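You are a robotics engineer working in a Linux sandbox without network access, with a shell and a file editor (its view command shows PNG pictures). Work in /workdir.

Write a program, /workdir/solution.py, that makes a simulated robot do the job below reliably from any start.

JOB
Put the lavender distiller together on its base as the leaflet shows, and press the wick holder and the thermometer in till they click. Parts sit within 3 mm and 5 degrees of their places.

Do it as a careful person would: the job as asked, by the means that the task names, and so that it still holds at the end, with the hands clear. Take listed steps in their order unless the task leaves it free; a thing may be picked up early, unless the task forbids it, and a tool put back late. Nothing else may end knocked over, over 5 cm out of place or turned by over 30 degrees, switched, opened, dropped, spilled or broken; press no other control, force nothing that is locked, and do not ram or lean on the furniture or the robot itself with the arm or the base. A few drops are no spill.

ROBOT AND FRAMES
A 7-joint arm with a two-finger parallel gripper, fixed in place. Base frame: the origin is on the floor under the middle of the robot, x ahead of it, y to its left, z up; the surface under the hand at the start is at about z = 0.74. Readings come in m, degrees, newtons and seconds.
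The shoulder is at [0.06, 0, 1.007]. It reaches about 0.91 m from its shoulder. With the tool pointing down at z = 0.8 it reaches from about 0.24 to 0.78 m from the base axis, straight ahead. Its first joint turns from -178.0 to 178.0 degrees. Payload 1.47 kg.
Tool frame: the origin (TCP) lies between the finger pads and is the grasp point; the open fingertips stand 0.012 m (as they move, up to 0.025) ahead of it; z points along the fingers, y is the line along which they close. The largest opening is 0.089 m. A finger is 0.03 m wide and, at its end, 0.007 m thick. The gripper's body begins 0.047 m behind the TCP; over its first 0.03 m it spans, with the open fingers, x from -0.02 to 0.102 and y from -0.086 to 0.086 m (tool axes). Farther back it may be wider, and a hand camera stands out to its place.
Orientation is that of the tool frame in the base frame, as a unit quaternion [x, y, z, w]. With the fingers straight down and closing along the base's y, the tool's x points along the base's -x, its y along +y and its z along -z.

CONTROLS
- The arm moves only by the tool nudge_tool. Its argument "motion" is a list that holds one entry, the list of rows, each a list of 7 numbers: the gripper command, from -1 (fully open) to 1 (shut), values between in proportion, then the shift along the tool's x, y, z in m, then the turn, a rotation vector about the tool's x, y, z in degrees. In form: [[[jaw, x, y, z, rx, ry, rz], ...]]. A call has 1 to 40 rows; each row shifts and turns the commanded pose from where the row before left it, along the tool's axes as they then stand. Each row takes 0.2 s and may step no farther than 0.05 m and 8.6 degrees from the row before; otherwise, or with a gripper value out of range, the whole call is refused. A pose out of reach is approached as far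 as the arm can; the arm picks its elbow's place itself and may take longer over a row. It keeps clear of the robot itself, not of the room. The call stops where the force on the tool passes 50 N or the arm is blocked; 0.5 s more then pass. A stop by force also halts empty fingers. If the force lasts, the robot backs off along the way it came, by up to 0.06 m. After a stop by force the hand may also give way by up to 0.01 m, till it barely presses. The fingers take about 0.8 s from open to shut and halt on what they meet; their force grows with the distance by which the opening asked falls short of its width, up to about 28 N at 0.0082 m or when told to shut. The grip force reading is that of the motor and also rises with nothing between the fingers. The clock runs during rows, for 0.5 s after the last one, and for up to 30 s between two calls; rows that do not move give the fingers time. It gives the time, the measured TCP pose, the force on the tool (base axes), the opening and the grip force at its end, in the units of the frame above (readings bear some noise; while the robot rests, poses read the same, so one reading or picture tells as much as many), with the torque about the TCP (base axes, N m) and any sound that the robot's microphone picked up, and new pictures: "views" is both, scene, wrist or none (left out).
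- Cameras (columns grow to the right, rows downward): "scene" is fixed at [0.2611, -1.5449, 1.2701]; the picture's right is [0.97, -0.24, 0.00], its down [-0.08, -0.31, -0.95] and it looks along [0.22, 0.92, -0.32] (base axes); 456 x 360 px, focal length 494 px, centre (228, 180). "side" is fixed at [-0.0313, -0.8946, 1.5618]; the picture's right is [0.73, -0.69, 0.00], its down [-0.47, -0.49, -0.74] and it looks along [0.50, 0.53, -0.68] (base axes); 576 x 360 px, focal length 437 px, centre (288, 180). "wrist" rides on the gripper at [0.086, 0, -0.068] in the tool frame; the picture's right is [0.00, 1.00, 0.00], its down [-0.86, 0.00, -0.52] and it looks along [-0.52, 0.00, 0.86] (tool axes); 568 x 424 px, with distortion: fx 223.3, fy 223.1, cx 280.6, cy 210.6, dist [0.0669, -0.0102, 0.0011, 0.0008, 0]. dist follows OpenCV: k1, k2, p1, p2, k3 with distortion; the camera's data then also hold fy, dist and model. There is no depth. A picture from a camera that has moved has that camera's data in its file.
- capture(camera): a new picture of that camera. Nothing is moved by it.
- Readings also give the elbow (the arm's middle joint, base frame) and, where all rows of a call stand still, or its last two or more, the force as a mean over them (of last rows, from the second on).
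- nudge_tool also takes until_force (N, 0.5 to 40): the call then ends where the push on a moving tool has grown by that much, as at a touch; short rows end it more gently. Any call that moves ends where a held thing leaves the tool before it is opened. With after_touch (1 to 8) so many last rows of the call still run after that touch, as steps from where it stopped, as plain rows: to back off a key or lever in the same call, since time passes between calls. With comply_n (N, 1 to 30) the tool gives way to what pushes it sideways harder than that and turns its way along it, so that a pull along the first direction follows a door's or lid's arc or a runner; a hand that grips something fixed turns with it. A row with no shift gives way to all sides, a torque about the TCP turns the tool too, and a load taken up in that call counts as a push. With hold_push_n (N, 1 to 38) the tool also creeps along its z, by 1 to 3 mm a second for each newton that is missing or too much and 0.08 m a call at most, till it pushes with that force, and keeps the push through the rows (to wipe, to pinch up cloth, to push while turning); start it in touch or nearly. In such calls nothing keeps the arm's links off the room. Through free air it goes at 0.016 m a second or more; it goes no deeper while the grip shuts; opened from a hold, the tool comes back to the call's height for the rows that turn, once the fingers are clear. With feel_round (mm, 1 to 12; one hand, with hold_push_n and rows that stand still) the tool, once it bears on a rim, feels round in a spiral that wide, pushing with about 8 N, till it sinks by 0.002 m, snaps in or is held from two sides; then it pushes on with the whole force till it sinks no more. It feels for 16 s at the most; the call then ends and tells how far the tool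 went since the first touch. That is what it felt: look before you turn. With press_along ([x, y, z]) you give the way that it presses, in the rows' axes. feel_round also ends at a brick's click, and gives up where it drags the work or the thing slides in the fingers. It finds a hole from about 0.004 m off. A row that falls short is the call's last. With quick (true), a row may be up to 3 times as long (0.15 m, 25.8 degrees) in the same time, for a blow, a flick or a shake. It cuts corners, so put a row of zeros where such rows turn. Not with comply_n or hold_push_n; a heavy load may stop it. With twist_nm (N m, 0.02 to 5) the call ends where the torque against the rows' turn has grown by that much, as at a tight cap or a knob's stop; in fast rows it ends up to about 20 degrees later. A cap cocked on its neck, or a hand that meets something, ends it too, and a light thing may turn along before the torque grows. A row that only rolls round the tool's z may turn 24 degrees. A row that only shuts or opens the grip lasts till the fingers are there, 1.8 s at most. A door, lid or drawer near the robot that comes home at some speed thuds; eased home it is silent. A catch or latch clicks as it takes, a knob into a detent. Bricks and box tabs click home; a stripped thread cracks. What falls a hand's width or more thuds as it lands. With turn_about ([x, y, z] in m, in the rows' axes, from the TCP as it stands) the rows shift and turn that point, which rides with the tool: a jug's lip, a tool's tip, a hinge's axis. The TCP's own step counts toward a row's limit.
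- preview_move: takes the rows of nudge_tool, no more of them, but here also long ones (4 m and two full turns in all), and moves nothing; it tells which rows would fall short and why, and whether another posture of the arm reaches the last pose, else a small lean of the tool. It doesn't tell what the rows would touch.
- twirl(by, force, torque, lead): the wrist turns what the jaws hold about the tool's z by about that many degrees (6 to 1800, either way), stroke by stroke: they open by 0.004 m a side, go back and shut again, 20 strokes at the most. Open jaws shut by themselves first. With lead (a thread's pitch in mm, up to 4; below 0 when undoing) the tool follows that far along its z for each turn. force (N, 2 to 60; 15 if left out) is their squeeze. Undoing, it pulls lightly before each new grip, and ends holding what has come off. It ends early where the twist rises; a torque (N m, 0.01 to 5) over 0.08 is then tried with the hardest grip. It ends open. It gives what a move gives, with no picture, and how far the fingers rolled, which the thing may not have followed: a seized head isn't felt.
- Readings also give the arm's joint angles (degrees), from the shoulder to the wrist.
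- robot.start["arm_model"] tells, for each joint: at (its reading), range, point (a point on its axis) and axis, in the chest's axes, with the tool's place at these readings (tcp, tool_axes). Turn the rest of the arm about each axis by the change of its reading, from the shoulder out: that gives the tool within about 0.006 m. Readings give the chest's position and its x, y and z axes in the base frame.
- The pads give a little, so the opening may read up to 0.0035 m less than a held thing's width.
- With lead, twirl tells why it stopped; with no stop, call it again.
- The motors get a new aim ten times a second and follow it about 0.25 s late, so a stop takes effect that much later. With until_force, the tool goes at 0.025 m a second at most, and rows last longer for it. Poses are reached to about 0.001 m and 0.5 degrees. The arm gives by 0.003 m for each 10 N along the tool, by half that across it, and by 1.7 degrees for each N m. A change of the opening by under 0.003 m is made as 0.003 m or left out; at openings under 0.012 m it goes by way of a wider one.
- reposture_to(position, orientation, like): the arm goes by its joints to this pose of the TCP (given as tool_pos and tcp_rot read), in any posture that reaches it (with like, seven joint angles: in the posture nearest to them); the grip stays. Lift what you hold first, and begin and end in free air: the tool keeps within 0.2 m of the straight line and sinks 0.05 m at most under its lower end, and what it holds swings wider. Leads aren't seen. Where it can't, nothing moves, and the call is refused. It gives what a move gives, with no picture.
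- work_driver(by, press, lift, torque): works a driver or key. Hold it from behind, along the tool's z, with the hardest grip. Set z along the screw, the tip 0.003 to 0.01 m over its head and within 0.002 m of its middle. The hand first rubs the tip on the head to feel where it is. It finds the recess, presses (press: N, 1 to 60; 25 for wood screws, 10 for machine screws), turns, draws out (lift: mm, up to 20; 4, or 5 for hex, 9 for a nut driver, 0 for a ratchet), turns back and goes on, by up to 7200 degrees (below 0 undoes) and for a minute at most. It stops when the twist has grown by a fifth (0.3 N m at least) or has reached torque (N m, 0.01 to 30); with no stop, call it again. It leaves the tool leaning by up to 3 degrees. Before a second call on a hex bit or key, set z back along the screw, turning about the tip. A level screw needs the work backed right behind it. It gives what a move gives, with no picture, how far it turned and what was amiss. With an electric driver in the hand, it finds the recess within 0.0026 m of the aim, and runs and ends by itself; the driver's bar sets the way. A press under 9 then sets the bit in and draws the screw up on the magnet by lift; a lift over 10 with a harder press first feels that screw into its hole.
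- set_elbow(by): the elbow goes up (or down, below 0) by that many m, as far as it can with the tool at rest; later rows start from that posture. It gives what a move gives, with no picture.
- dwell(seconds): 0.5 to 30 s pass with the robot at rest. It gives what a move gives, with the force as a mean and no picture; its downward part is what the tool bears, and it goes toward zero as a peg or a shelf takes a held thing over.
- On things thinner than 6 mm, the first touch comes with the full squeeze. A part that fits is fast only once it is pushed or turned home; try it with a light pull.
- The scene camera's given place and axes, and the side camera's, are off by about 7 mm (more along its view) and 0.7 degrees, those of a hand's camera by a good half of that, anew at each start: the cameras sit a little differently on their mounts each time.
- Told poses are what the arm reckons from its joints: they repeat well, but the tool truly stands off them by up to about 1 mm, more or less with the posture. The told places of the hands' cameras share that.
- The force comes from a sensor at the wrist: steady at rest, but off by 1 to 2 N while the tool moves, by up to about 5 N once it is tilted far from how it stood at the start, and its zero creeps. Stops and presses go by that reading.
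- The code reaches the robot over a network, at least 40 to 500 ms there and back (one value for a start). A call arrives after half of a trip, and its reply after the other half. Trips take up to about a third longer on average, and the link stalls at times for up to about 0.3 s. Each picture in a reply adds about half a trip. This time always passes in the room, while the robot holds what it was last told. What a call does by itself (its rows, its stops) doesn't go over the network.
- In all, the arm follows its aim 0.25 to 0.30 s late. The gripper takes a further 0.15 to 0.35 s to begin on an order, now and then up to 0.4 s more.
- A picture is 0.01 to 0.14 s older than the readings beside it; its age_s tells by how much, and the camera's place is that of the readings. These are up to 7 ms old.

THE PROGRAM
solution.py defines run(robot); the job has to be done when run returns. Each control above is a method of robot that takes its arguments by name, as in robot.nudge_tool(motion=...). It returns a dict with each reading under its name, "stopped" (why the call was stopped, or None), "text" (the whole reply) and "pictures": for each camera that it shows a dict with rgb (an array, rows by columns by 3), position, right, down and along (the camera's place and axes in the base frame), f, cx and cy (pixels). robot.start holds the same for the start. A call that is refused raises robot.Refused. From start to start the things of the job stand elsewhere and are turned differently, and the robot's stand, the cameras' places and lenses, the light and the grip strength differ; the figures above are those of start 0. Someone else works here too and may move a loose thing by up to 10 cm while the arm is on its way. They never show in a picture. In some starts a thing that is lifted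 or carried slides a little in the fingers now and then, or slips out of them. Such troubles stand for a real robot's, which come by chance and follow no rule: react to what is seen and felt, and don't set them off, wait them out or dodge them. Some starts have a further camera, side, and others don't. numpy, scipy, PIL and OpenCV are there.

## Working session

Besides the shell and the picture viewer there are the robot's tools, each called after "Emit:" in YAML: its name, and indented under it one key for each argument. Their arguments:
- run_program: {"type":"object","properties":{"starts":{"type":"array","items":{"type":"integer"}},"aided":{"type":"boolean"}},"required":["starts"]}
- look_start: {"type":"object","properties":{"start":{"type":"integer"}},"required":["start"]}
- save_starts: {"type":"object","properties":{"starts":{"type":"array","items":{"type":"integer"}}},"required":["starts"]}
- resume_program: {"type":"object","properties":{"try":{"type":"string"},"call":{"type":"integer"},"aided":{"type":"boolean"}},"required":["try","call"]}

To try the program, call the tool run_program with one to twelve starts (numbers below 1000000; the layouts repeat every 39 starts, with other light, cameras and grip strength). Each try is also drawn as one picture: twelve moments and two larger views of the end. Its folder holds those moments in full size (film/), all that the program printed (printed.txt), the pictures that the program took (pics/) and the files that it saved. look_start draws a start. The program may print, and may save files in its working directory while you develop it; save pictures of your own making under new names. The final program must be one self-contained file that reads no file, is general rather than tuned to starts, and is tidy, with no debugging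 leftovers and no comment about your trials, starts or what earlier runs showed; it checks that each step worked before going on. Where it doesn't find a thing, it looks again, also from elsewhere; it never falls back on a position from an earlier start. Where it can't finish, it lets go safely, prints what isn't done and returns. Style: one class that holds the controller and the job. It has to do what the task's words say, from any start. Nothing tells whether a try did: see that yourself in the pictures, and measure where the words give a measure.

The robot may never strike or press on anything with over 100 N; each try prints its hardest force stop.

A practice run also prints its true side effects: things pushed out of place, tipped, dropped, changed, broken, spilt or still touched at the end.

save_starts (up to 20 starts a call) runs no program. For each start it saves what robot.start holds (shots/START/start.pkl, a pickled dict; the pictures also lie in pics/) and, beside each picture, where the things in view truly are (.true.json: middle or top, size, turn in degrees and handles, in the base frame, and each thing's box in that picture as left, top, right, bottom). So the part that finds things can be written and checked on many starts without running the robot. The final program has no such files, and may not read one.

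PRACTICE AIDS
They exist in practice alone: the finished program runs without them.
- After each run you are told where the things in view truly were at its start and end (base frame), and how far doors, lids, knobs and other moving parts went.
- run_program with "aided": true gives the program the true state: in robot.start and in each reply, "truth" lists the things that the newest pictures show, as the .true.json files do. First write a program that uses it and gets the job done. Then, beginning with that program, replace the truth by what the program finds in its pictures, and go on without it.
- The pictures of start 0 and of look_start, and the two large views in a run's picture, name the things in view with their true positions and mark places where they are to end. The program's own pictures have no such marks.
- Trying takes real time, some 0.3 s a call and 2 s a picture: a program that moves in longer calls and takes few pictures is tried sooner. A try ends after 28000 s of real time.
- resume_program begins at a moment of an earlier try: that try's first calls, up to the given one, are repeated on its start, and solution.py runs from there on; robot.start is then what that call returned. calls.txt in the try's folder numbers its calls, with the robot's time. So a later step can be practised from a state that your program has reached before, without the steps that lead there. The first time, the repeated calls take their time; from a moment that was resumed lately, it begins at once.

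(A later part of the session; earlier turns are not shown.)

```bash
cd /workdir/dev; sed -n 1000,1480p ../solution.py
```

```text
        return move

    def way_out(self, name, move, tool):
        """The least shift that takes a part and the hand that grips it out from under any overhang, or None."""
        others = cKDTree(np.vstack([apply(T, cloud(other)) for other, T in self.at.items() if other != name]))
        hand, tops = apply(tool, hand_points(move.grasp.width, move.grasp.width)), height_maps(others.data).tight
        moving = np.vstack([apply(self.at[name], cloud(name)), hand]) + UP * 0.004

        def covered(heights, shift):
            return np.count_nonzero(heights[cells(moving + shift)] > (moving + shift)[:, 2] + 0.022)

        if not move.back and covered(cv2.erode(tops, np.ones((5, 5))), 0) < 5:
            return np.zeros(3)
        least = others.query(moving)[0].min(initial=0.004) - 0.001
        level = [polar(*way) for way in product((0.016, 0.024, 0.036, 0.055, 0.08, 0.11), range(0, 360, 15))]
        for shift in [-move.back * tool[:3, 2], *level]:
            way = np.linspace(0, shift, int(norm(shift) / 0.003) + 1)
            out = not any(covered(tops, near_end) for near_end in way[-3:])
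            if out and others.query(moving + way[:, None], distance_upper_bound=0.004)[0].min() > least:
                return shift
        return None

    def goal(self, name):
        """Where a part belongs, given how the parts that take it stand.

        It follows them only in part, within the play of the joint, so that errors do not add up along the stack.
        """
        T, guides = self.at['base'] @ STEPS[name].place, STEPS[name].guides
        pairs = np.array([(apply(self.at[on], at), apply(T, own)) for on, at, own in guides if on in self.at])
        if len(pairs) == 2:
            theirs, ours = heading(pairs[1] - pairs[0])
            T = swung(T, T[:3, 3], 0, UP * np.radians(theirs - ours))
        offset = (pairs[:, 0] - pairs[:, 1]).mean(0) * [1, 1, 0] if len(pairs) else np.zeros(3)
        return shifted(T, offset - unit(offset) * min(norm(offset) / 2, 0.0009))

    # ------------------------------------------------------------ seeing

    def look(self):
        """Takes a picture with the hand's camera, at rest, and places it by the tool's own reading.

        The edges of a soft camera are brought to a common strength.
        """
        self.glide((self.aim, 1), views='wrist')
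        picture, width = self.state['pictures']['wrist'], self.state['gripper_width']
        fingers = apply(inv(self.mount @ self.eye), corners(finger_boxes(width, width)))
        usable, tint = ~cover(self.lens, fingers, 3) & (self.lens.rays[..., 1] < 0.74), tints(picture['rgb'])
        usable[:3] = usable[:, :3] = usable[:, -3:] = False
        if np.count_nonzero(greenish(tint)) > 5000:
            self.table_tint = np.median(tint[greenish(tint)], axis=0)
        belief = beliefs(np.float32(tint - self.table_tint))
        image = cv2.GaussianBlur(np.sqrt(picture['rgb'].astype(np.float32) + 4), (0, 0), 0.6)
        self.crispness.append(np.percentile(norm(np.dstack([image[1:, 1:] - image[:-1, 1:],
                                                            image[1:, 1:] - image[1:, :-1]]), axis=2), 99))
        image *= np.clip(4.6 / np.median(self.crispness[:10]), 1, 1.7)
        return SimpleNamespace(picture=picture, told=self.tool @ self.mount, tool=self.tool, usable=usable, image=image,
                               belief=np.float16(belief), ground=belief[:, :2].max(1), telling=usable.flatten(),
                               span=green_span(self.lens, tint),
                               load={self.load: self.tool @ self.held} if self.load else {})

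    def in_front(self, name, view, rays):
        """How far along the rays of a view the first known thing other than the named one is met."""
        origin, first = (view.told @ self.eye)[:3, 3], np.full(len(rays), np.inf)
        for other, T in {**self.at, **view.load}.items():
            if other != name:
                near = norm(np.cross(unit(rays), apply(T, middle(other)) - origin), axis=1) < extent(other)
                if near.any():
                    first[near] = np.minimum(first[near], cast(SHAPES[other], T, origin, rays[near])[0])
        return first

    def visible_outline(self, name, T, view):
        """Points and tangents, in a thing's frame, of the edges that a view should show of it."""
        camera, pieces = view.told @ self.eye, []
        distance = norm(apply(T, middle(name)) - camera[:3, 3])
        for solid in SHAPES[name]:
            if distance < solid.sharp:
                eye = apply(inv(T @ solid.frame), camera[:3, 3])
                points, tangents, normals = outline(solid, eye, 2.5 * distance / self.lens.f[0])
                R = solid.frame[:3, :3]
                pieces.append((apply(solid.frame, points), tangents @ R.T, normals @ R.T))
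        points, tangents, normals = [np.vstack(column) for column in zip(*pieces)]
        rays = apply(T, points + 0.0004 * normals) - camera[:3, 3]
        seen = np.flatnonzero(view.usable[pixel_index(self.lens, project(self.lens, rays @ camera[:3, :3]))])
        first = np.minimum(cast(SHAPES[name], T, camera[:3, 3], rays[seen])[0], self.in_front(name, view, rays[seen]))
        return points[seen[first > 0.999]], tangents[seen[first > 0.999]]

    def fit(self, name, start, views, spread, frame=None, reaches=(6, 4, 3, 2, 2), calibrate=False):
        """Fits a thing's outline to the edges in some views. Gives its pose and the share of the outline found.

        spread tells how far it may be off, in mm and degrees, along and about the axes of frame.
        """
        frame = pose(apply(start, middle(name))) if frame is None else frame
        pivot, axes = frame[:3, 3], frame[:3, :3]
        spread = np.r_[spread, np.repeat([4, 0.6] if calibrate else [1e-4, 1e-4], 3)]
        spread = np.r_[spread * np.tile(np.repeat([MM, np.pi / 180], 3), 2), [0.0003] * 3 * len(views)]
        x, T = np.zeros(len(spread)), start
        if calibrate:
            x[6:12] = *self.eye[:3, 3], *Rotation.from_matrix(self.eye[:3, :3]).as_rotvec()
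        for round_, reach in enumerate(reaches):
            if round_ % 2 == 0:
                outlines = [self.visible_outline(name, T, view) for view in views]
            normal, pull, found = np.diag(spread ** -2), -x / spread ** 2, []
            for k, (view, (points, tangents)) in enumerate(zip(views, outlines)):
                if len(points) < 5:
                    continue
                camera = shifted(view.told @ self.eye, x[12 + 3 * k:15 + 3 * k])
                world, R = apply(T, points), camera[:3, :3]
                local = apply(inv(camera), world)
                pixels = project(self.lens, local)
                slopes = (project(self.lens, local[:, None] + 1e-5 * np.eye(3)) - pixels[:, None]) / 1e-5
                across = unit(np.einsum('ni,nij->nj', tangents @ T[:3, :3].T @ R, slopes))[:, ::-1] * [1, -1]
                offset, weight = find_edges(view.image, pixels, across, reach)
                slope = np.einsum('nij,nj->ni', slopes, across)
                J = np.zeros((len(points), len(x)))
                J[:, :12] = np.hstack([slope @ R.T @ axes, np.cross(world - pivot, slope @ R.T) @ axes,
                                       -slope, -np.cross(local, slope)])
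                J[:, 12 + 3 * k:15 + 3 * k] = -slope @ R.T
                found.append(weight * np.exp(-offset ** 2 / 1.5))
                weight = weight / (1 + (offset / (0.3 * reach)) ** 2)
                normal, pull = normal + J.T @ (J * weight[:, None]), pull + J.T @ (weight * offset)
            x += np.linalg.solve(normal, pull)
            T = swung(start, pivot, axes @ x[:3], axes @ x[3:6])
            if calibrate:
                self.eye = pose(x[6:9], Rotation.from_rotvec(x[9:12]).as_matrix())
        return T, np.concatenate(found).mean() if found else 0.0

    def vantage(self, point, distance, bearing, lean):
        """A tool pose and posture for looking at a point, or None. At bearing 0 the camera is on the far side."""
        tool = turn('z', heading(point - self.pivots[0]) + bearing) @ turn('y', -lean) @ turn('z', 180) @ DOWN
        camera = tool @ self.mount
        tool[:3, 3] = point - distance * unit(camera[:3, 2] - 0.15 * camera[:3, 1]) - camera[:3, 3]
        tool = raised(tool, max(depth_in(self.maps.loose, tool[None], self.carried()).max() + 0.012, 0))
        postures, good = self.inverse(tool[None])
        return (tool, postures[0]) if good[0] and self.arm_clear(postures)[0] else None

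    def views_of(self, point, choices, count):
        """Up to count views of a point, from those of the choices of distance, bearing and lean that work out."""
        views = []
        for choice in choices:
            place = self.vantage(point, *choice) if len(views) < count else None
            if place:
                with suppress(Trouble):
                    self.travel(*place)
                    views.append(self.look())
        return views

    def calibrate(self, survey):
        """Finds how the camera truly sits on the hand, from views of the base from several sides."""
        self.update_maps()
        point, views = apply(self.at['base'], middle('base')), []
        for bearings in ((-110, -80, -50), (0, -20, 20), (110, 80, 50), (155, -155, 130, -130)):
            views += self.views_of(point, product((0.24, 0.3), bearings, (10, -10, 25, -25, 40, -40)), 1)
        views += self.views_of(point, product((0.22, 0.28), (0, 30, -30), (45, 35)), 1)
        self.align(survey + views)
        for name in list(self.at):
            self.refine(name, survey + views, 2)

    def align(self, views):
        """Fits the base and the camera's place on the hand together, over and over until they stay put."""
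        for _ in range(6):
            before = self.eye
            self.at['base'] = self.fit('base', self.at['base'], views, (6, 6, 1, 0.05, 0.05, 3),
                                       reaches=(7, 6, 5, 4, 3, 2, 2), calibrate=True)[0]
            if norm((self.eye - before)[:3, 3]) < 0.0002:
                break

    def settle(self, name, T, views, loose):
        """Fits a thing that rests about at T, off by about loose mm, to the views that show it largest."""
        frame, swing = pose(apply(T, middle(name))), np.degrees(loose * MM / extent(name))
        spin = {'worm': 8, 'stand': 2}.get(name, 0.003) * loose
        if abs(T[2, 2]) < 0.9:
            frame, spread = frame @ turn('z', heading(T[:3, 2])), (loose, loose, 0.5, spin, 2, swing)
        else:
            spread = (loose, loose, 0.4, 0.3, 0.3, swing if name in SYMMETRY else spin)
        sizes = np.array([self.size_in(name, T, view) for view in views])
        views = [views[k] for k in np.argsort(-sizes)[:5] if sizes[k] > 0]
        reaches = (7, 5, 3, 2, 2) if loose > 1.5 else (3, 2, 2)
        starts = T @ SPINS[::4] if name == 'worm' and loose > 1.5 else [T]
        return max((self.fit(name, start, views, spread, frame, reaches) for start in starts), key=lambda f: f[1])

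    def loosened(self, name, T, quality, views):
        """A better fit than a poor one, if the thing turns out to lean on something."""
        if quality < 0.65 and name not in TINY:
            free, better = self.fit(name, T, views, (4, 4, 4, 8, 8, 8), None, (8, 7, 6, 5, 4, 3, 2, 2))
            if better > quality + 0.12:
                return free, better
        return T, quality

    def size_in(self, name, T, view):
        """The share of a thing that lies in a view's picture, over its distance."""
        local = apply(inv(view.told @ self.eye) @ T, samples(name)[0])
        return view.usable[pixel_index(self.lens, project(self.lens, local))].mean() / norm(local.mean(0))

    def refine(self, name, views, loose, least=0.31):
        """Corrects where a thing stands, and tells whether its outline and its colours show it to be there."""
        T, quality = self.settle(name, self.at[name], views, loose)
        each = self.evidence(name, T, views)[1]
        present = quality > least and each > -0.8 or name in SMALL and each > 2
        if present:
            self.at[name] = T
        return present

    def check_load(self, view):
        """Measures how the load sits between the fingers, where it may have slid down or swung. Gives the slide."""
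        name, start, closing = self.load, view.tool @ self.held, view.tool[:3, 1]
        level, pads = unit(np.cross(closing, UP)), apply(view.tool, UP * (tip(self.grasp.width) - self.grasp.depth / 2))
        frame = pose(pads, np.column_stack([level, closing, np.cross(level, closing)]))

        def slide(T):
            return apply(T @ inv(start), pads) - pads

        def likeliest(drops, swings, axis, spread, reaches):
            starts = [swung(start, pads, -frame[:3, 2] * drop * MM, axis * np.radians(swing))
                      for drop, swing in product(drops, swings if axis.any() else [0])]
            fits = [self.fit(name, moved, [view], spread, frame, reaches) for moved in starts]
            return max(((T, share - 12 * max(norm(slide(T)) - 0.002, 0)) for T, share in fits), key=lambda f: f[1])

        if name in BY_WALL:
            spread, axis = (1.5, 0.7, 1.5, 1, 1, 4), frame[:3, 2]
        elif name == 'swan neck':
            spread, axis = (1.2, 0.4, 2, 2, 3, 1.5), closing
        else:
            hangs = start[2, 2] > 0.97 and name != 'worm'
            spread, axis = (0.4, 0.2, 1.5, 0.3, 0.6 if hangs else 3, 0.4), closing * (not hangs)
        T, quality = self.fit(name, start, [view], np.minimum(spread, (0.4, 0.2, 0.6, 0.3, 0.4, 1)), frame, (3, 2, 2))
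        slid, better = likeliest((-1, 2) if quality > 0.6 else range(-1, 15, 3), (0, -4, 4), axis, spread,
                                 (6, 4, 3, 2, 2) if spread[0] > 1 else (4, 3, 2, 2))
        if better > max(quality + (0.03 if spread[0] > 1 else 0.1), 0.38):
            T, quality = slid, better
        for axis in (closing, level) if name in BY_WALL else () if name in SMALL else [closing]:
            if quality < 0.52:
                slid, better = likeliest((0, 4, 8), np.arange(-45, 46, 2.5), axis,
                                         np.maximum(spread, (1, 0, 1.5, 2 * (axis is level), 2, 0)), (5, 3, 2, 2))
                colours = [self.evidence(name, fitted, [view])[0] for fitted in (T, slid)]
                if better > max(quality + 0.1, 0.38) and colours[1] > 0.85 * colours[0]:
                    T, quality = slid, better
        self.held, view.load = inv(view.tool) @ T, {name: T}
        return slide(T) @ view.tool[:3, 2]

    # ------------------------------------------------------------ finding things

    def paint(self, name, T, view, most=np.inf):
        """Pixels that a thing covers in a view (flat indices, thinned to about most), their materials and weight."""
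        camera = view.told @ self.eye
        pixels = np.flatnonzero(cover(self.lens, [apply(inv(camera) @ T, cloud(name, 0.008))], 2) & view.usable)
        weight = int(len(pixels) / most) + 1
        pixels = np.random.default_rng(0).permutation(pixels)[::weight]
        stuff = cast(SHAPES[name], T, camera[:3, 3], self.lens.rays.reshape(-1, 3)[pixels] @ camera[:3, :3].T)[1]
        return pixels[stuff > 0], stuff[stuff > 0], weight

    def explain(self, view, name, T):
        """Takes a known thing out of a view's evidence. Bare wood and slate stay, as a ground for other things."""
        pixels, stuff, _ = self.paint(name, T, view)
        painted = np.zeros(view.usable.shape, int)
        painted.flat[pixels] = stuff
        view.telling &= ~grown(painted > MATERIALS.index('slate'), 8 if name == 'leaflet' else 2).ravel()
        for material in (MATERIALS.index('wood'), MATERIALS.index('slate')):
            pixels = grown(painted == material, 2).ravel()
            view.ground[pixels] = np.maximum(view.ground[pixels], view.belief[pixels, material])

    def on_table(self, view):
        """The pixels of a view that have the table behind them. The floor would pass for the pale parts."""
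        camera = view.told @ self.eye
        rays = self.lens.rays @ camera[:3, :3].T
        hits = cells(camera[:3, 3] + rays * (TABLE - camera[2, 3]) / np.minimum(rays[..., 2:], -1e-3), 5)
        return (~grown(~self.ground, 2)[hits] | grown(self.ground, 2)[hits] & view.span).ravel()

    def sift(self, view, known, size):
        """Marks the pixels of a view that can tell of things up to a size, other than the known ones."""
        view.telling, view.ground = view.usable.ravel() & self.on_table(view), np.float32(view.belief[:, 0])
        for name, T in {**known, **view.load}.items():
            self.explain(view, name, T)
        radius = 1.2 * size * self.lens.f[0] / (view.told[2, 3] - TABLE)
        cores = clearance(view.ground.reshape(view.usable.shape) > -1) > radius
        view.telling &= (clearance(cores) > radius + 3).ravel()

    def evidence(self, name, T, views):
        """How much the colours in some views speak for a thing at T: in all, and for each of its pixels."""
        total, count = 0.0, 0
        for view in views:
            if self.size_in(name, T, view) > 0:
                pixels, stuff, weight = self.paint(name, T, view, 1000)
                total += weight * (view.belief[pixels, stuff] - view.ground[pixels]) @ view.telling[pixels]
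                count += weight * view.telling[pixels].sum()
        return total, total / (count + 30)

    def volume(self, views, area):
        """A grid over some cells of the table, with what the sifted views tell of each material at each point."""
        covered = np.argwhere(area)
        low, high = (covered.min(0) - 5) * 5 * CELL + CORNER, (covered.max(0) + 5) * 5 * CELL + CORNER
        ticks = [np.arange(*axis, dtype='f4') for axis in zip([*low, TABLE + 0.004], [*high, TABLE + 0.135], VOXEL)]
        total = np.empty((*map(len, ticks), len(MATERIALS)), 'f2')
        for k in range(0, len(total), 8):
            points, sums, weights = np.stack(np.meshgrid(ticks[0][k:k + 8], *ticks[1:], indexing='ij'), -1), 0, 3
            for view in views:
                local = apply(np.float32(inv(view.told @ self.eye)), points)
                pixels = np.ravel_multi_index(pixel_index(self.lens, project(self.lens, local)), view.usable.shape)
                weight = (view.telling[pixels] / (np.einsum('...i,...i', local, local) + 0.02))[..., None]
                sums, weights = sums + (view.belief[pixels] - view.ground[pixels, None]) * weight, weights + weight
            total[k:k + 8] = sums / weights
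        feet = np.stack(np.meshgrid(*ticks[:2], [TABLE], indexing='ij'), -1)[:, :, 0]
        if 'base' in self.at:
            board = SHAPES['base'][0].points[1]
            feet[(np.abs(apply(inv(self.at['base']), feet)) < board).all(2), 2] += board[2]
        i, j = np.nonzero(grown(total[:, :, :4].max((2, 3)) > 0.3, 12) & grown(area, 1)[cells(feet, 5)])
        seeds = np.ravel_multi_index((i, j, np.where(feet[i, j, 2] > TABLE + 0.008, 2, 0), 0 * i), total.shape)
        return SimpleNamespace(values=total.ravel(), strides=np.array(total.strides[:3]) // total.itemsize,
                               seeds=seeds, feet=feet[i, j])

    @staticmethod
    def guesses(name, volume):
        """Poses of a thing at the few places where it fits a volume best, in every way in which it can rest."""
        (points, stuff), tables, places = samples(name), [], []
        for group in stances(name) if len(volume.seeds) else ():
            best, which = np.full(len(volume.seeds), -np.inf), np.zeros(len(volume.seeds), int)
            for k, T in enumerate(group):
                offsets = np.int64(np.floor(apply(T, points) / VOXEL + [0.5, 0.5, 0.01])) @ volume.strides + stuff
                rough = volume.values.take(volume.seeds[:, None] + offsets[:16], mode='clip').mean(1)
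                kept = np.flatnonzero(rough > 0)
                score = volume.values.take(volume.seeds[kept, None] + offsets, mode='clip').mean(1)
                which[kept[score > best[kept]]], best[kept] = k, np.maximum(best[kept], score)
            tables.append((group, best, which))
        overall = np.max([best for _, best, _ in tables] or [[0]], 0)
        while overall.max() > 0.2 and len(places) < 4:
            places.append(norm(volume.feet - volume.feet[overall.argmax()], axis=1) < max(0.03, 0.8 * extent(name)))
            overall[places[-1]] = 0
        for place, (group, best, which) in product(places, tables):
            k = np.where(place, best, 0).argmax()
            if place[k] and best[k] > 0:
                yield pose(volume.feet[k]) @ group[which[k]]

    def search(self, names, views, area, least_share=0.3):
        """Looks for things on some cells of the table, in rounds.

        Those that explain most of the views are accepted first, and a poor match only where no good one is left.
        """
        names, found = [name for name in names if name not in self.at], False
        if not (names and views and area.any()):
            return
        for view in views:
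            self.sift(view, self.at, max(map(extent, names)))
        queue = [(self.evidence(name, T, views)[0], name, T, None) for volume in [self.volume(views, area)]
                 for name in names for T in self.guesses(name, volume)]
        while queue:
            queue.sort(key=lambda entry: entry[0])
            promised, name, T, quality = queue.pop()
            least = 0.3 if name in TINY else 1.0
            if name in self.at or self.evidence(name, T, views)[1] < (-0.5 if name == 'stand' else least / 2):
                continue
            if quality is None:
                T = self.centred(name, T, views, np.geomspace(0.05, 0.004, 16)) if name == 'leaflet' else T
                T, quality = self.settle(name, T, views, 4)
                T, quality = self.loosened(name, T, quality, views) if name == 'stand' else (T, quality)
            total, each = self.evidence(name, T, views)
            trust = min(quality + 0.25, 1) if quality > 0.4 else quality / 100
            merit = total * trust * (1 if T[2, 2] > 0.9 else 0.85)
            doubts = sum(norm((T - other)[:2, 3]) < 0.02 for other in self.doubted[name])
            if each < least or quality < max(least_share, 0.4 * found, 0.45 * (doubts > 1)):
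                continue
            if merit < 0.999 * promised:
                queue.append((merit, name, T, quality))
            else:
                self.at[name], found = T, True
                for view in views:
                    self.explain(view, name, T)
        if found:
            self.search(names, views, area, least_share)

    def centred(self, name, T, views, strides):
        """Moves a pose over the table, stride by stride, to where the colours speak most for it."""
        for stride in strides:
            moved = [shifted(T, polar(stride, a)) for a in range(0, 360, 60)]
            moved += [swung(T, T[:3, 3], 0, side * UP * stride / extent(name)) for side in (-1, 1) if name in FIXTURES]
            T = max([T, *moved], key=lambda other: self.evidence(name, other, views)[0])
        return T

    def identify(self, name, views):
        """Settles how a part rests, by trying every way. Tells whether it is there at all."""
        T, bulk = self.at[name], cloud(name).mean(0)
        for view in views:
            view.telling &= self.on_table(view)
            view.usable &= ~(grown(view.span, 2) & grown(~view.span, 2))
            for other in set(STEPS) & set(self.at) - {name}:
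                self.explain(view, other, self.at[other])

        def judged(start):
            fitted, quality = self.settle(name, start, views, 3)
            likely = (start is T) + (name in TINY and abs(fitted[2, 2]) < 0.2)
            return quality + 0.1 * self.evidence(name, fitted, views)[1] + 0.04 * likely, fitted, quality

        foot = pose([*apply(T, bulk)[:2], apply(T, cloud(name))[:, 2].min()]) @ turn('z', heading(T[:3, 2]))
        others = [foot @ turn('z', a) @ shifted(rest, apply(rest, bulk) * [-1, -1, 0])
                  for rest in rests(name) if name not in SYMMETRY
                  for a in range(0, 360, 360 if abs(rest[2, 2]) > 0.99 else 24 if name in SMALL else 180)]
        starts = [T @ turn('z', a) for a in (-30, -15, 15, 30) if name == 'stand' and abs(T[2, 2]) < 0.9]
        starts += [self.centred(name, other, views, (0.006, 0.003)) for other in others]
        if name in TINY:
            starts += others + [shifted(others[0], polar(r, a)) for r in (0.004, 0.008) for a in range(0, 360, 60)]
        fits = sorted(map(judged, [T, *starts]), key=lambda f: -f[0])
        for _, fitted, _ in fits[:4] if name in TINY else ():
            fits += [judged(shifted(fitted, polar(0.004, a))) for a in range(0, 360, 60)]
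        self.at[name] = self.loosened(name, *max(fits, key=lambda f: f[0])[1:], views)[0]
        return self.refine(name, views, 1.5)

    def sweep(self, distance, offset):
        """Views of the whole table, from two rings around the robot."""
        views, margin = [], clearance(self.ground)
        for radius, lean, bearings in ((0.42, 12, range(-120, 91, 30)), (0.70, 35, range(100, -141, -30))):
            for bearing in bearings:
                point, beyond = [polar(r, bearing - offset, TABLE) + self.pivots[0] * [1, 1, 0]
                                 for r in (radius, max(radius, 0.55))]
                if margin[cells(beyond, 5)] < 6 or not self.ground.any():
                    views += self.views_of(point, [(distance, 0, lean), (distance, 0, lean + 12)], 1)
        return views

    def skirt(self):
        """Close views along the table's edge, from outside if possible. From within, the floor hides small things."""
        views, chosen, inside = [], [], clearance(~self.ground)
        rim = (np.argwhere((inside > 0) & (inside < 1.5)) + 0.5) * 5 * CELL + CORNER
        for point in sorted(np.insert(rim, 2, TABLE, axis=1), key=heading):
            if norm(point[:2]) < 0.85 and all(norm(point - other) > 0.16 for other in chosen):
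                chosen.append(point)
                outward = heading(point - self.pivots[0])
                bearings = sorted(range(-120, 121, 30),
                                  key=lambda bearing: inside[cells(point + polar(0.09, outward + bearing), 5)])
                views += self.views_of(point, product([0.24], bearings, (0, -15, 15, 30)), 1)
        return views

    def circle(self, point, distance):
        """Three views of a point: one from above and one from either side."""
        views = []
        for bearings, leans in (((0, 30, -30), (25, 35, 45, 10)), ((70, 40, 100), (-5, 10, 45, -25)),
                                ((-70, -40, -100), (-5, 10, 45, -25))):
            views += self.views_of(point, [(distance, bearing, lean) for lean in leans for bearing in bearings], 1)
        return views

    def search_all(self, views, area, least_share=0.3):
        for names in (FIXTURES, [name for name in STEPS if name not in SMALL], STEPS):
            self.search([name for name in names if name != self.load], views, area, least_share)

    def survey(self):
        """Finds the table and all that stands on it, and calibrates the camera."""
        views = []
        for distance, offset in ((0.48, 0), (0.52, 15)):
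            if 'base' not in self.at:
                views += self.sweep(distance, offset)
                self.ground = table_top([view.picture for view in views])
                self.search(FIXTURES, views, self.ground, 0.15)
        if 'base' not in self.at:
            raise Lost('the base is nowhere to be seen')
        self.align(views)
        self.search_all(views, self.ground)
        self.calibrate(views)
        if not all(name in self.at for name in STEPS):
            self.search_all(views + self.skirt(), self.ground, 0.2)
        self.examined = {name for name, T in self.at.items() if T[2, 2] > 0.9 and name not in (*TINY, 'funnel')}

    def forget(self, name):
        """Takes a thing off the map, and gives the pose that it had there."""
        if name == self.hemmed:
            self.hemmed = None
        return self.at.pop(name, None)

    def lose(self, name, point):
        self.forget(name)
        self.examined.discard(name)
        self.missed[name] = np.array([*point[:2], TABLE])

    def doubt(self, name, reason):
        """Drops a sighting that may be false. One at the same spot has to be clearer from then on."""
        self.doubted[name].append(self.at[name])
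        self.lose(name, self.at[name][:3, 3])
        raise Trouble(f'the {name} {reason}')

    def watch(self, view):
        """Checks in a view that the loose things around still stand where they did."""
        for name, T in list(self.at.items()):
            if name not in self.done and self.size_in(name, T, view) > 2.2 and self.evidence(name, T, [view])[1] < -1.2:
                self.lose(name, T[:3, 3])
        if self.missed:
            raise Trouble(f'the {" and the ".join(self.missed)} moved')
```

```bash
cd /workdir/dev; sed -n 1480,1910p ../solution.py
```

```text
    def find(self, wanted):
        """Looks for things near where they were missed; for the wanted one and the base, all over the table."""
        self.update_maps()
        self.rise()
        self.set_fingers(OPEN)
        base_moved = 'base' not in self.at
        while self.missed:
            name, point = self.missed.popitem()
            if name not in self.at:
                around = np.zeros_like(self.ground)
                around[cells(point, 5)] = True
                views = self.circle(point, 0.45 if name == 'base' else 0.3)
                self.search_all(views, self.ground & (clearance(around) < 25), 0.28)
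                if name == wanted and name not in self.at and not base_moved:
                    self.search_place(name, point)
                self.update_maps()
        tours = partial(self.sweep, 0.44, 15), self.skirt, partial(self.sweep, 0.36, 0)
        for name, tour in product(('base', wanted), tours):
            if name not in self.at:
                self.search_all(tour(), self.ground, 0.2)
                self.update_maps()
        if 'base' not in self.at:
            raise Lost('the base is nowhere to be seen')
        if base_moved:
            self.refine('base', self.circle(apply(self.at['base'], middle('base')), 0.36), 2)
            self.at.update({name: self.at['base'] @ T for name, T in self.done.items()})
        if wanted not in self.at:
            raise Lost(f'the {wanted} is nowhere to be seen')

    def seating(self, name, T, views):
        """How a part that should sit at T does sit, there or caught on a rim above, and how well that fits."""
        rims = STEPS[name].rims
        fits = [self.loosened(name, *self.settle(name, raised(T, height), views, 4), views)
                for height in (0, rims[0] / 2, *rims)]
        return max(fits, key=lambda f: f[1] + 0.1 * (f is fits[0]))

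    def search_place(self, name, point):
        """Looks whether a part that was missed at a point is at its own place."""
        goal = self.goal(name)
        if norm(goal[:2, 3] - point[:2]) < 0.2:
            views = self.circle(apply(goal, middle(name)), 0.24)
            T, quality = self.seating(name, goal, views)
            if quality > 0.45 and self.evidence(name, T, views)[1] > 0.3:
                self.at[name] = T
                self.examined.add(name)

    # ------------------------------------------------------------ taking and leaving parts

    def headroom(self, name, tool):
        """How far a tool pose has to be raised for the fingers to be clear over a part."""
        return max(apply(self.at[name], cloud(name))[:, 2].max() + 0.008 - apply(tool, self.carried())[:, 2].min(), 0)

    def sight(self, name, move, views):
        """Checks a part that is to be taken in the last of some views. Gives the tool's pose in the part's frame."""
        self.watch(views[-1])
        if name in TINY and len(views) > 1:
            self.identify(name, views)
        if not self.refine(name, views[-1:], 1 if len(views) > 1 else 3):
            self.lose(name, self.at[name][:3, 3])
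            raise Trouble(f'the {name} is not where it was')
        planned = move.source @ move.hold
        hold = min(move.grasp.tools, key=lambda T: norm((self.at[name] @ T - planned)[:3, :3]))
        error = (self.at[name] @ hold - planned)[:3]
        if norm(error[:, 3]) > 0.006 or norm(error[:, :3]) > 0.3:
            raise Trouble(f'the {name} stands otherwise than it seemed')
        return hold

    def give_up(self, name, move, reason, entry=None):
        """Backs out of a grip that failed, and keeps it from being tried again soon."""
        self.failed.append(move.source @ move.hold)
        self.examined.discard(name)
        if entry is not None:
            self.glide((raised(entry, max((self.aim - entry)[2, 3], 0)), 0.006))
        raise Trouble(reason)

    def pick(self, name, move):
        """Takes a part and lifts it clear."""
        self.update_maps()
        self.rise()
        self.set_fingers(move.opening)
        self.travel(move.perch, move.posture)
        views = [view for view in [self.look()] if self.size_in(name, self.at[name], view) > 1.2
                 and len(self.visible_outline(name, self.at[name], view)[0]) > 12]
        hold, short = self.sight(name, move, views) if views else move.hold, pose(UP * -move.back)
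        entry = gate(name, self.at[name], self.at[name] @ hold @ short, self.opening)
        over = self.headroom(name, entry)
        level = raised(entry, max((self.aim - entry)[2, 3], over))
        if not self.glide((level, 0.02), (raised(entry, over), 0.02), until_force=6):
            self.give_up(name, move, f'the hand met something on its way to the {name}')
        hold = self.sight(name, move, views + [self.look()])
        target = self.at[name] @ hold
        entry = gate(name, self.at[name], target @ short, self.opening)
        above = raised(entry, self.headroom(name, entry))
        out = self.way_out(name, move, target)
        if out is None:
            self.give_up(name, move, f'the {name} is caught under something')
        self.glide((above, 0.02), (raised(entry, 0.003), 0.003), (target, 0.002), until_force=3.5)
        if norm((self.tool - target)[:3, 3]) > 0.003:
            self.give_up(name, move, f'the fingers came down on the {name}', entry)
        self.set_fingers(0)
        if not -0.0045 < self.state['gripper_width'] - move.grasp.width < 0.002:
            self.set_fingers(move.opening)
            self.give_up(name, move, f'the fingers missed the {name}', entry)
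        self.origin = self.forget(name)
        self.done.pop(name, None)
        error = inv(self.tool) @ self.origin @ hold
        self.load, self.grasp = name, move.grasp
        self.held = self.taken = pose(error[:3, 3] * [1, 0, 1]) @ turn('y', np.degrees(error[0, 2])) @ inv(hold)
        self.update_maps()
        if out.any():
            self.glide((raised(self.aim, 0.004), 0.002), (shifted(self.aim, out + UP * 0.004), 0.004), until_force=6)
        self.rise()
        if self.check_load(self.look()) > max(0.003, self.grasp.depth - 0.005):
            raise Trouble(f'the {name} is about to slide out of the fingers')

    def berth(self, targets):
        """The easiest of the poses targets, or of their like, for the load, and the pose and posture above it."""
        name = self.load
        goals = (targets[:, None] @ SPINS[::24 // SYMMETRY.get(name, 24)]).reshape(-1, 4, 4)
        for margin in (0.0003, -0.003, -0.008) if len(goals) else ():
            costs, perches, postures = self.stance(name, goals @ inv(self.held), self.grasp.width, LEAVING,
                                                   apply(self.held, cloud(name, 0.008)), margin)
            k = (costs + np.abs(postures - self.posture).max(1) / 400).argmin()
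            if costs[k] < np.inf:
                return goals[k], perches[k], postures[k]
        self.failed.append(self.origin @ inv(self.taken))
        raise Trouble(f'the {name} cannot be set down as it is held')

    def lower(self, target, entry):
        """Lowers the tool to a pose, softly for the last stretch entry. Gives the height at which it was stopped."""
        height = self.aim[2, 3] - target[2, 3]
        legs = (raised(target, height), 0.01), (raised(target, min(height, entry + 0.004)), 0.02)
        return self.sink(target) if self.glide(*legs, until_force=5) else self.tool[2, 3] - target[2, 3]

    def sink(self, target):
        """Goes down to a pose, or past it, until something bears the load. Gives the height over the pose."""
        for depth in (0.004, 0.014):
            legs = (raised(target, self.aim[2, 3] - target[2, 3]), 0.002), (raised(target, -depth), 0.0015)
            if not self.glide(*legs, until_force=3.5):
                return self.tool[2, 3] - target[2, 3]
        raise Trouble('nothing is there to bear the part')

    def insert(self, name, goal):
        """Lowers the load into its place, feeling round for the opening where it catches."""
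        target, step = goal @ inv(self.held), STEPS[name]
        rim, self.heard = step.rims[0], ''
        height = self.lower(target, step.rims[-1])
        for k, offset in enumerate(FEELING):
            if step.click and height < rim + 0.001:
                self.press((10,))
                height = self.tool[2, 3] - target[2, 3]
            seated = min(rim - 0.0018, 0.008) if k > 6 else min(rim / 2, 0.0035)
            if height < (rim - 0.003 if step.click else seated):
                return
            self.glide((raised(self.aim, height - (self.aim - target)[2, 3] + 0.002), 0.005))
            if k % 7 == 0:
                self.check_load(self.look())
                target = goal @ inv(self.held)
                if norm((target - self.aim)[:3, :3]) > 0.17:
                    raise Trouble(f'the {name} turned in the fingers')
            height = self.sink(shifted(target, offset))
        raise Trouble(f'the {name} does not go in')

    def press(self, forces):
        """Pushes down, harder and harder, until a click is heard, and tells whether it was.

        The rows lean the way in which the joints give under the push, so that the tool stays over its spot.
        """
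        start, posture = self.aim, self.posture
        (tool,), (points,), (axes,) = self.forward(posture[None])
        levers = np.cross(axes, tool[:3, 3] - points)[:, 2]
        for force in forces:
            if not self.clicked:
                half = 0.005 + 0.0002 * force
                way = self.forward((posture - np.degrees(levers * half / (levers @ levers)))[None])[0][0] @ inv(tool)
                self.glide((raised(way @ start, -half), 0.0012), until_force=force)
                start = raised(start, (self.tool - start)[2, 3])
                self.glide((start, 0.004))
        return self.clicked

    @property
    def clicked(self):
        return 'snap' in self.heard or 'click' in self.heard

    def press_home(self, name):
        """Presses a part that sits in its opening with the fingertips."""
        click = STEPS[name].click
        slope, face = self.aim[2, 0], apply(self.at[name], UP * click.face)
        edge = np.array([-0.014 * np.sign(slope) * (abs(slope) > 0.05), 0, tip(click.gap)])
        target = shifted(self.aim, face - apply(self.aim, edge))
        over = raised(target, apply(self.at[name], cloud(name))[:, 2].max() - face[2] + 0.008)
        self.opening = click.gap
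        self.glide((raised(self.aim, max((over - self.aim)[2, 3], 0)), 0.006))
        self.glide((over, 0.006), until_force=5)
        if abs(self.sink(target) - 0.003) < 0.0065:
            self.press((26, 35))

    def release(self, goal, play=LEAVING):
        """Opens the fingers and draws them off the part, upward. Gives a view of what they left."""
        name, self.load = self.load, None
        self.at[name] = shifted(goal, (self.tool @ self.held - goal)[:3, 3] * [1, 1, 0])
        self.set_fingers(self.grasp.width + (TAKING if name == 'swan neck' else play))
        away = gate(name, self.at[name], self.aim, self.opening)
        self.glide((away, 0.006), (raised(away, self.headroom(name, away)), 0.006))
        self.update_maps()
        return self.look()

    def step_back(self):
        """Takes the hand up and gives a view from there."""
        self.rise()
        return self.look()

    def approach(self, targets, tries=4):
        """Carries the load over the easiest of the poses targets in reach. Gives that pose and a view from there."""
        goal, perch, posture = self.berth(targets)
        try:
            self.travel(perch, posture)
        except Trouble:
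            if self.load:
                self.failed += [goal @ inv(self.held), self.origin @ inv(self.taken)]
                if tries > 1:
                    return self.approach(targets, tries - 1)
            raise
        view = self.look()
        self.check_load(view)
        return goal, view

    def set_down(self, targets):
        """Leaves the load at one of the poses targets, off its place."""
        name = self.load
        goal, _ = self.approach(targets)
        self.lower(goal @ inv(self.held), 0.012 if name in IN_HOLDER else 0.004)
        views = [self.release(goal, TAKING if name in TOPPLING else LEAVING), self.step_back()]
        if not (self.grasp.firm and (self.identify(name, views) if name in SMALL else self.refine(name, views, 2))):
            self.lose(name, goal[:3, 3])
        if name not in TINY:
            self.examined.discard(name)

    def put_back(self):
        """Leaves the load where it came from, or else on any free patch, in the way in which it hangs."""
        try:
            self.set_down(self.origin[None])
        except Trouble as trouble:
            if not self.load:
                raise
            print(trouble)
            self.set_down(self.spots(self.load, grounded(self.load, self.tool @ self.held), 12))

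    def install(self, name):
        """Leaves the load at its place in the distiller."""
        planned, step = self.goal(name), STEPS[name]
        goal, view = self.approach(planned[None])
        if angle(self.held[1, :3], self.taken[1, :3]) > 10:
            raise Trouble(f'the {name} hangs askew in the fingers')
        in_view = len(self.visible_outline('base', self.at['base'], view)[0]) > 40
        if in_view and not (self.refine('base', [view], 0.6, 0.5) or self.refine('base', [view], 3)):
            self.lose('base', self.at['base'][:3, 3])
            raise Trouble('the base is not where it was')
        for on in {guide[0] for guide in step.guides} - {'base'}:
            self.refine(on, [view], 0.6)
        goal = self.goal(name) @ inv(planned) @ goal
        self.insert(name, goal)
        if step.click:
            self.press(step.click.pushes)
        views = [self.release(goal)]
        for _ in range(3 if step.click else 0):
            if not self.clicked:
                self.press_home(name)
        views.append(self.step_back())
        if not self.refine(name, views, 1.5, 0.6 if name == 'swan neck' else 0.45):
            views += self.circle(apply(goal, middle(name)), 0.24)
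            self.at[name] = self.seating(name, self.at[name], views)[0]
            if not self.refine(name, views, 1.5):
                self.lose(name, goal[:3, 3])
        if name not in self.at or not self.in_place(name):
            raise Trouble(f'the {name} did not stay in its place')
        if step.click and not self.clicked:
            raise Lost(f'the {name} does not click')
        self.done[name] = inv(self.at['base']) @ self.at[name]

    def in_place(self, name):
        """Whether a part stands where it belongs, as far as the pictures can tell."""
        T, goal = self.at[name], self.goal(name)
        off = apply(T - goal, middle(name))
        period = 360 / SYMMETRY.get(name, 360)
        turned = abs((heading(T[:3, 0]) - heading(goal[:3, 0]) + period / 2) % period - period / 2)
        return norm(off[:2]) < 0.0035 and abs(off[2]) < 0.003 and angle(T[:3, 2], goal[:3, 2]) < 3.2 and turned < 5

    def examine(self, name):
        """Looks at a part from three sides, to learn how it rests."""
        self.update_maps()
        if not self.identify(name, self.circle(apply(self.at[name], middle(name)), 0.2)):
            self.doubt(name, 'is not where it seemed to be')
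        self.examined.add(name)

    def inspect(self):
        """Looks the distiller over. A part that is not in its place is sought on the table, to be mounted anew."""
        self.shaken = False
        self.update_maps()
        views, around = self.circle(apply(self.at['base'], UP * 0.08), 0.33), []
        for name in list(self.done):
            T = self.at[name]
            showing = sum(len(self.visible_outline(name, T, view)[0]) for view in views) > 60
            if showing and self.settle(name, T, views, 1.5)[1] < 0.33:
                around = around or self.sweep(0.4, 0)
                del self.at[name]
                self.search([name], around, self.ground, 0.35)
                if name in self.at and not self.in_place(name):
                    print(f'the {name} was knocked off')
                    del self.done[name]
                    self.examined.discard(name)
                else:
                    self.at[name] = T

    # ------------------------------------------------------------ the job

    def on_base(self):
        """The loose parts that lie on the base or reach over it."""
        board, back = SHAPES['base'][0].points[1, :2] - 0.004, inv(self.at['base'])
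        return [name for name in STEPS if name in self.at and name not in self.done
                and (np.abs(apply(back @ self.at[name], cloud(name))[:, :2]) < board).all(1).any()]

    def in_the_way(self, name):
        """The first to go of the parts that keep the hand from a part: loose ones, or else a tower from its top."""
        known, base = self.at, self.at['base'][:3, 3]
        loose = [other for other in STEPS if other in known and other not in (name, *self.done, *IN_HOLDER)]
        loose.sort(key=lambda other: norm((known[other] - known[name])[:2, 3]) - extent(other))
        mounted = [other for other in reversed(STEPS) if other in self.done and other not in ('burner', 'wick holder')]
        towers = [[other for other in mounted if STEPS[other].place[0, 3] * side >= 0] for side in (-1, 1)]
        tops = sorted((stack[:k + 1] for stack in (*towers, mounted) for k in range(len(stack))), key=len)

        def frees(others, shun):
            self.at = {other: T for other, T in known.items() if other not in others}
            try:
                return self.plan(name, shun)
            finally:
                self.at = known

        for k, other in enumerate(loose[:3]):
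            if frees(loose[:k + 1], base if self.hemmed else None):
                return other
        return next(others[0] for others in tops if frees(others, base)) if mounted and frees(mounted, base) else None

    def next_move(self, name):
        """The part to move next on the way to mounting the named one, and how.

        Parts that have fallen on the base are put aside first, and so is one that mounted parts had to make way for.
        """
        for other in dict.fromkeys([*self.on_base(), self.hemmed or name]):
            move = other != name and self.plan(other, shun=self.at['base'][:3, 3])
            if move:
                return other, move
        part = wanted = self.hemmed or name
        move = wanted == name and self.plan(name)
        if not move:
            part = self.in_the_way(wanted)
            move = part and self.plan(part, shun=self.at[wanted][:3, 3])
        if not move:
            self.doubt(wanted, 'cannot be taken as it seems to lie')
        if part in self.done:
            self.hemmed = wanted
        return part, move

    def advance(self, name):
        """Does the next thing that brings a part toward its place."""
        if self.load:
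            self.put_back()
        if self.missed or name not in self.at:
            self.find(name)
        if self.shaken:
            self.inspect()
            return
        if self.in_place(name) and (self.clicked or not STEPS[name].click):
            self.done[name] = inv(self.at['base']) @ self.at[name]
            return
        if name not in self.examined:
            self.examine(name)
        part, move = self.next_move(name)
        self.pick(part, move)
        if move.final:
            self.install(part)
        else:
            self.set_down(move.targets)

    def assemble(self):
        """Works on the first part that is not mounted, until none is left."""
        tries = dict.fromkeys(STEPS, 0)
        self.survey()
        while self.left():
            name = self.left()[0]
            tries[name] += 1
            if tries[name] > 16:
                raise Lost(f'the {name} could not be mounted')
            try:
                self.advance(name)
                if not self.left():
                    self.inspect()
            except Trouble as trouble:
                print(trouble)

    def left(self):
        return [name for name in STEPS if name not in self.done]

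    def retire(self):
        """Puts down what is still held and takes the hand clear of everything."""
        try:
            if self.load:
                self.put_back()
        except Trouble as trouble:
            print(trouble)
        if self.load:
            goal = self.tool @ self.held
            self.glide((raised(self.aim, TABLE - goal[2, 3] - 0.02), 0.02), until_force=4)
            self.release(self.tool @ self.held)
        self.rise()
        self.glide((raised(self.aim, 0.03), 0.02))

    def run(self):
        """Does the job. Whatever ends it, the hand is left empty and clear."""
        for stage in (self.assemble, self.retire):
            try:
                stage()
            except Exception as reason:
                print(reason)
        print('Not done: ' + ', '.join(self.left()) if self.left() else 'The distiller is assembled.')


def run(robot):
    Distiller(robot).run()
```

```bash
cd /workdir/dev; cp ../solution.py final_v2.py
```

```text
(no output)
```

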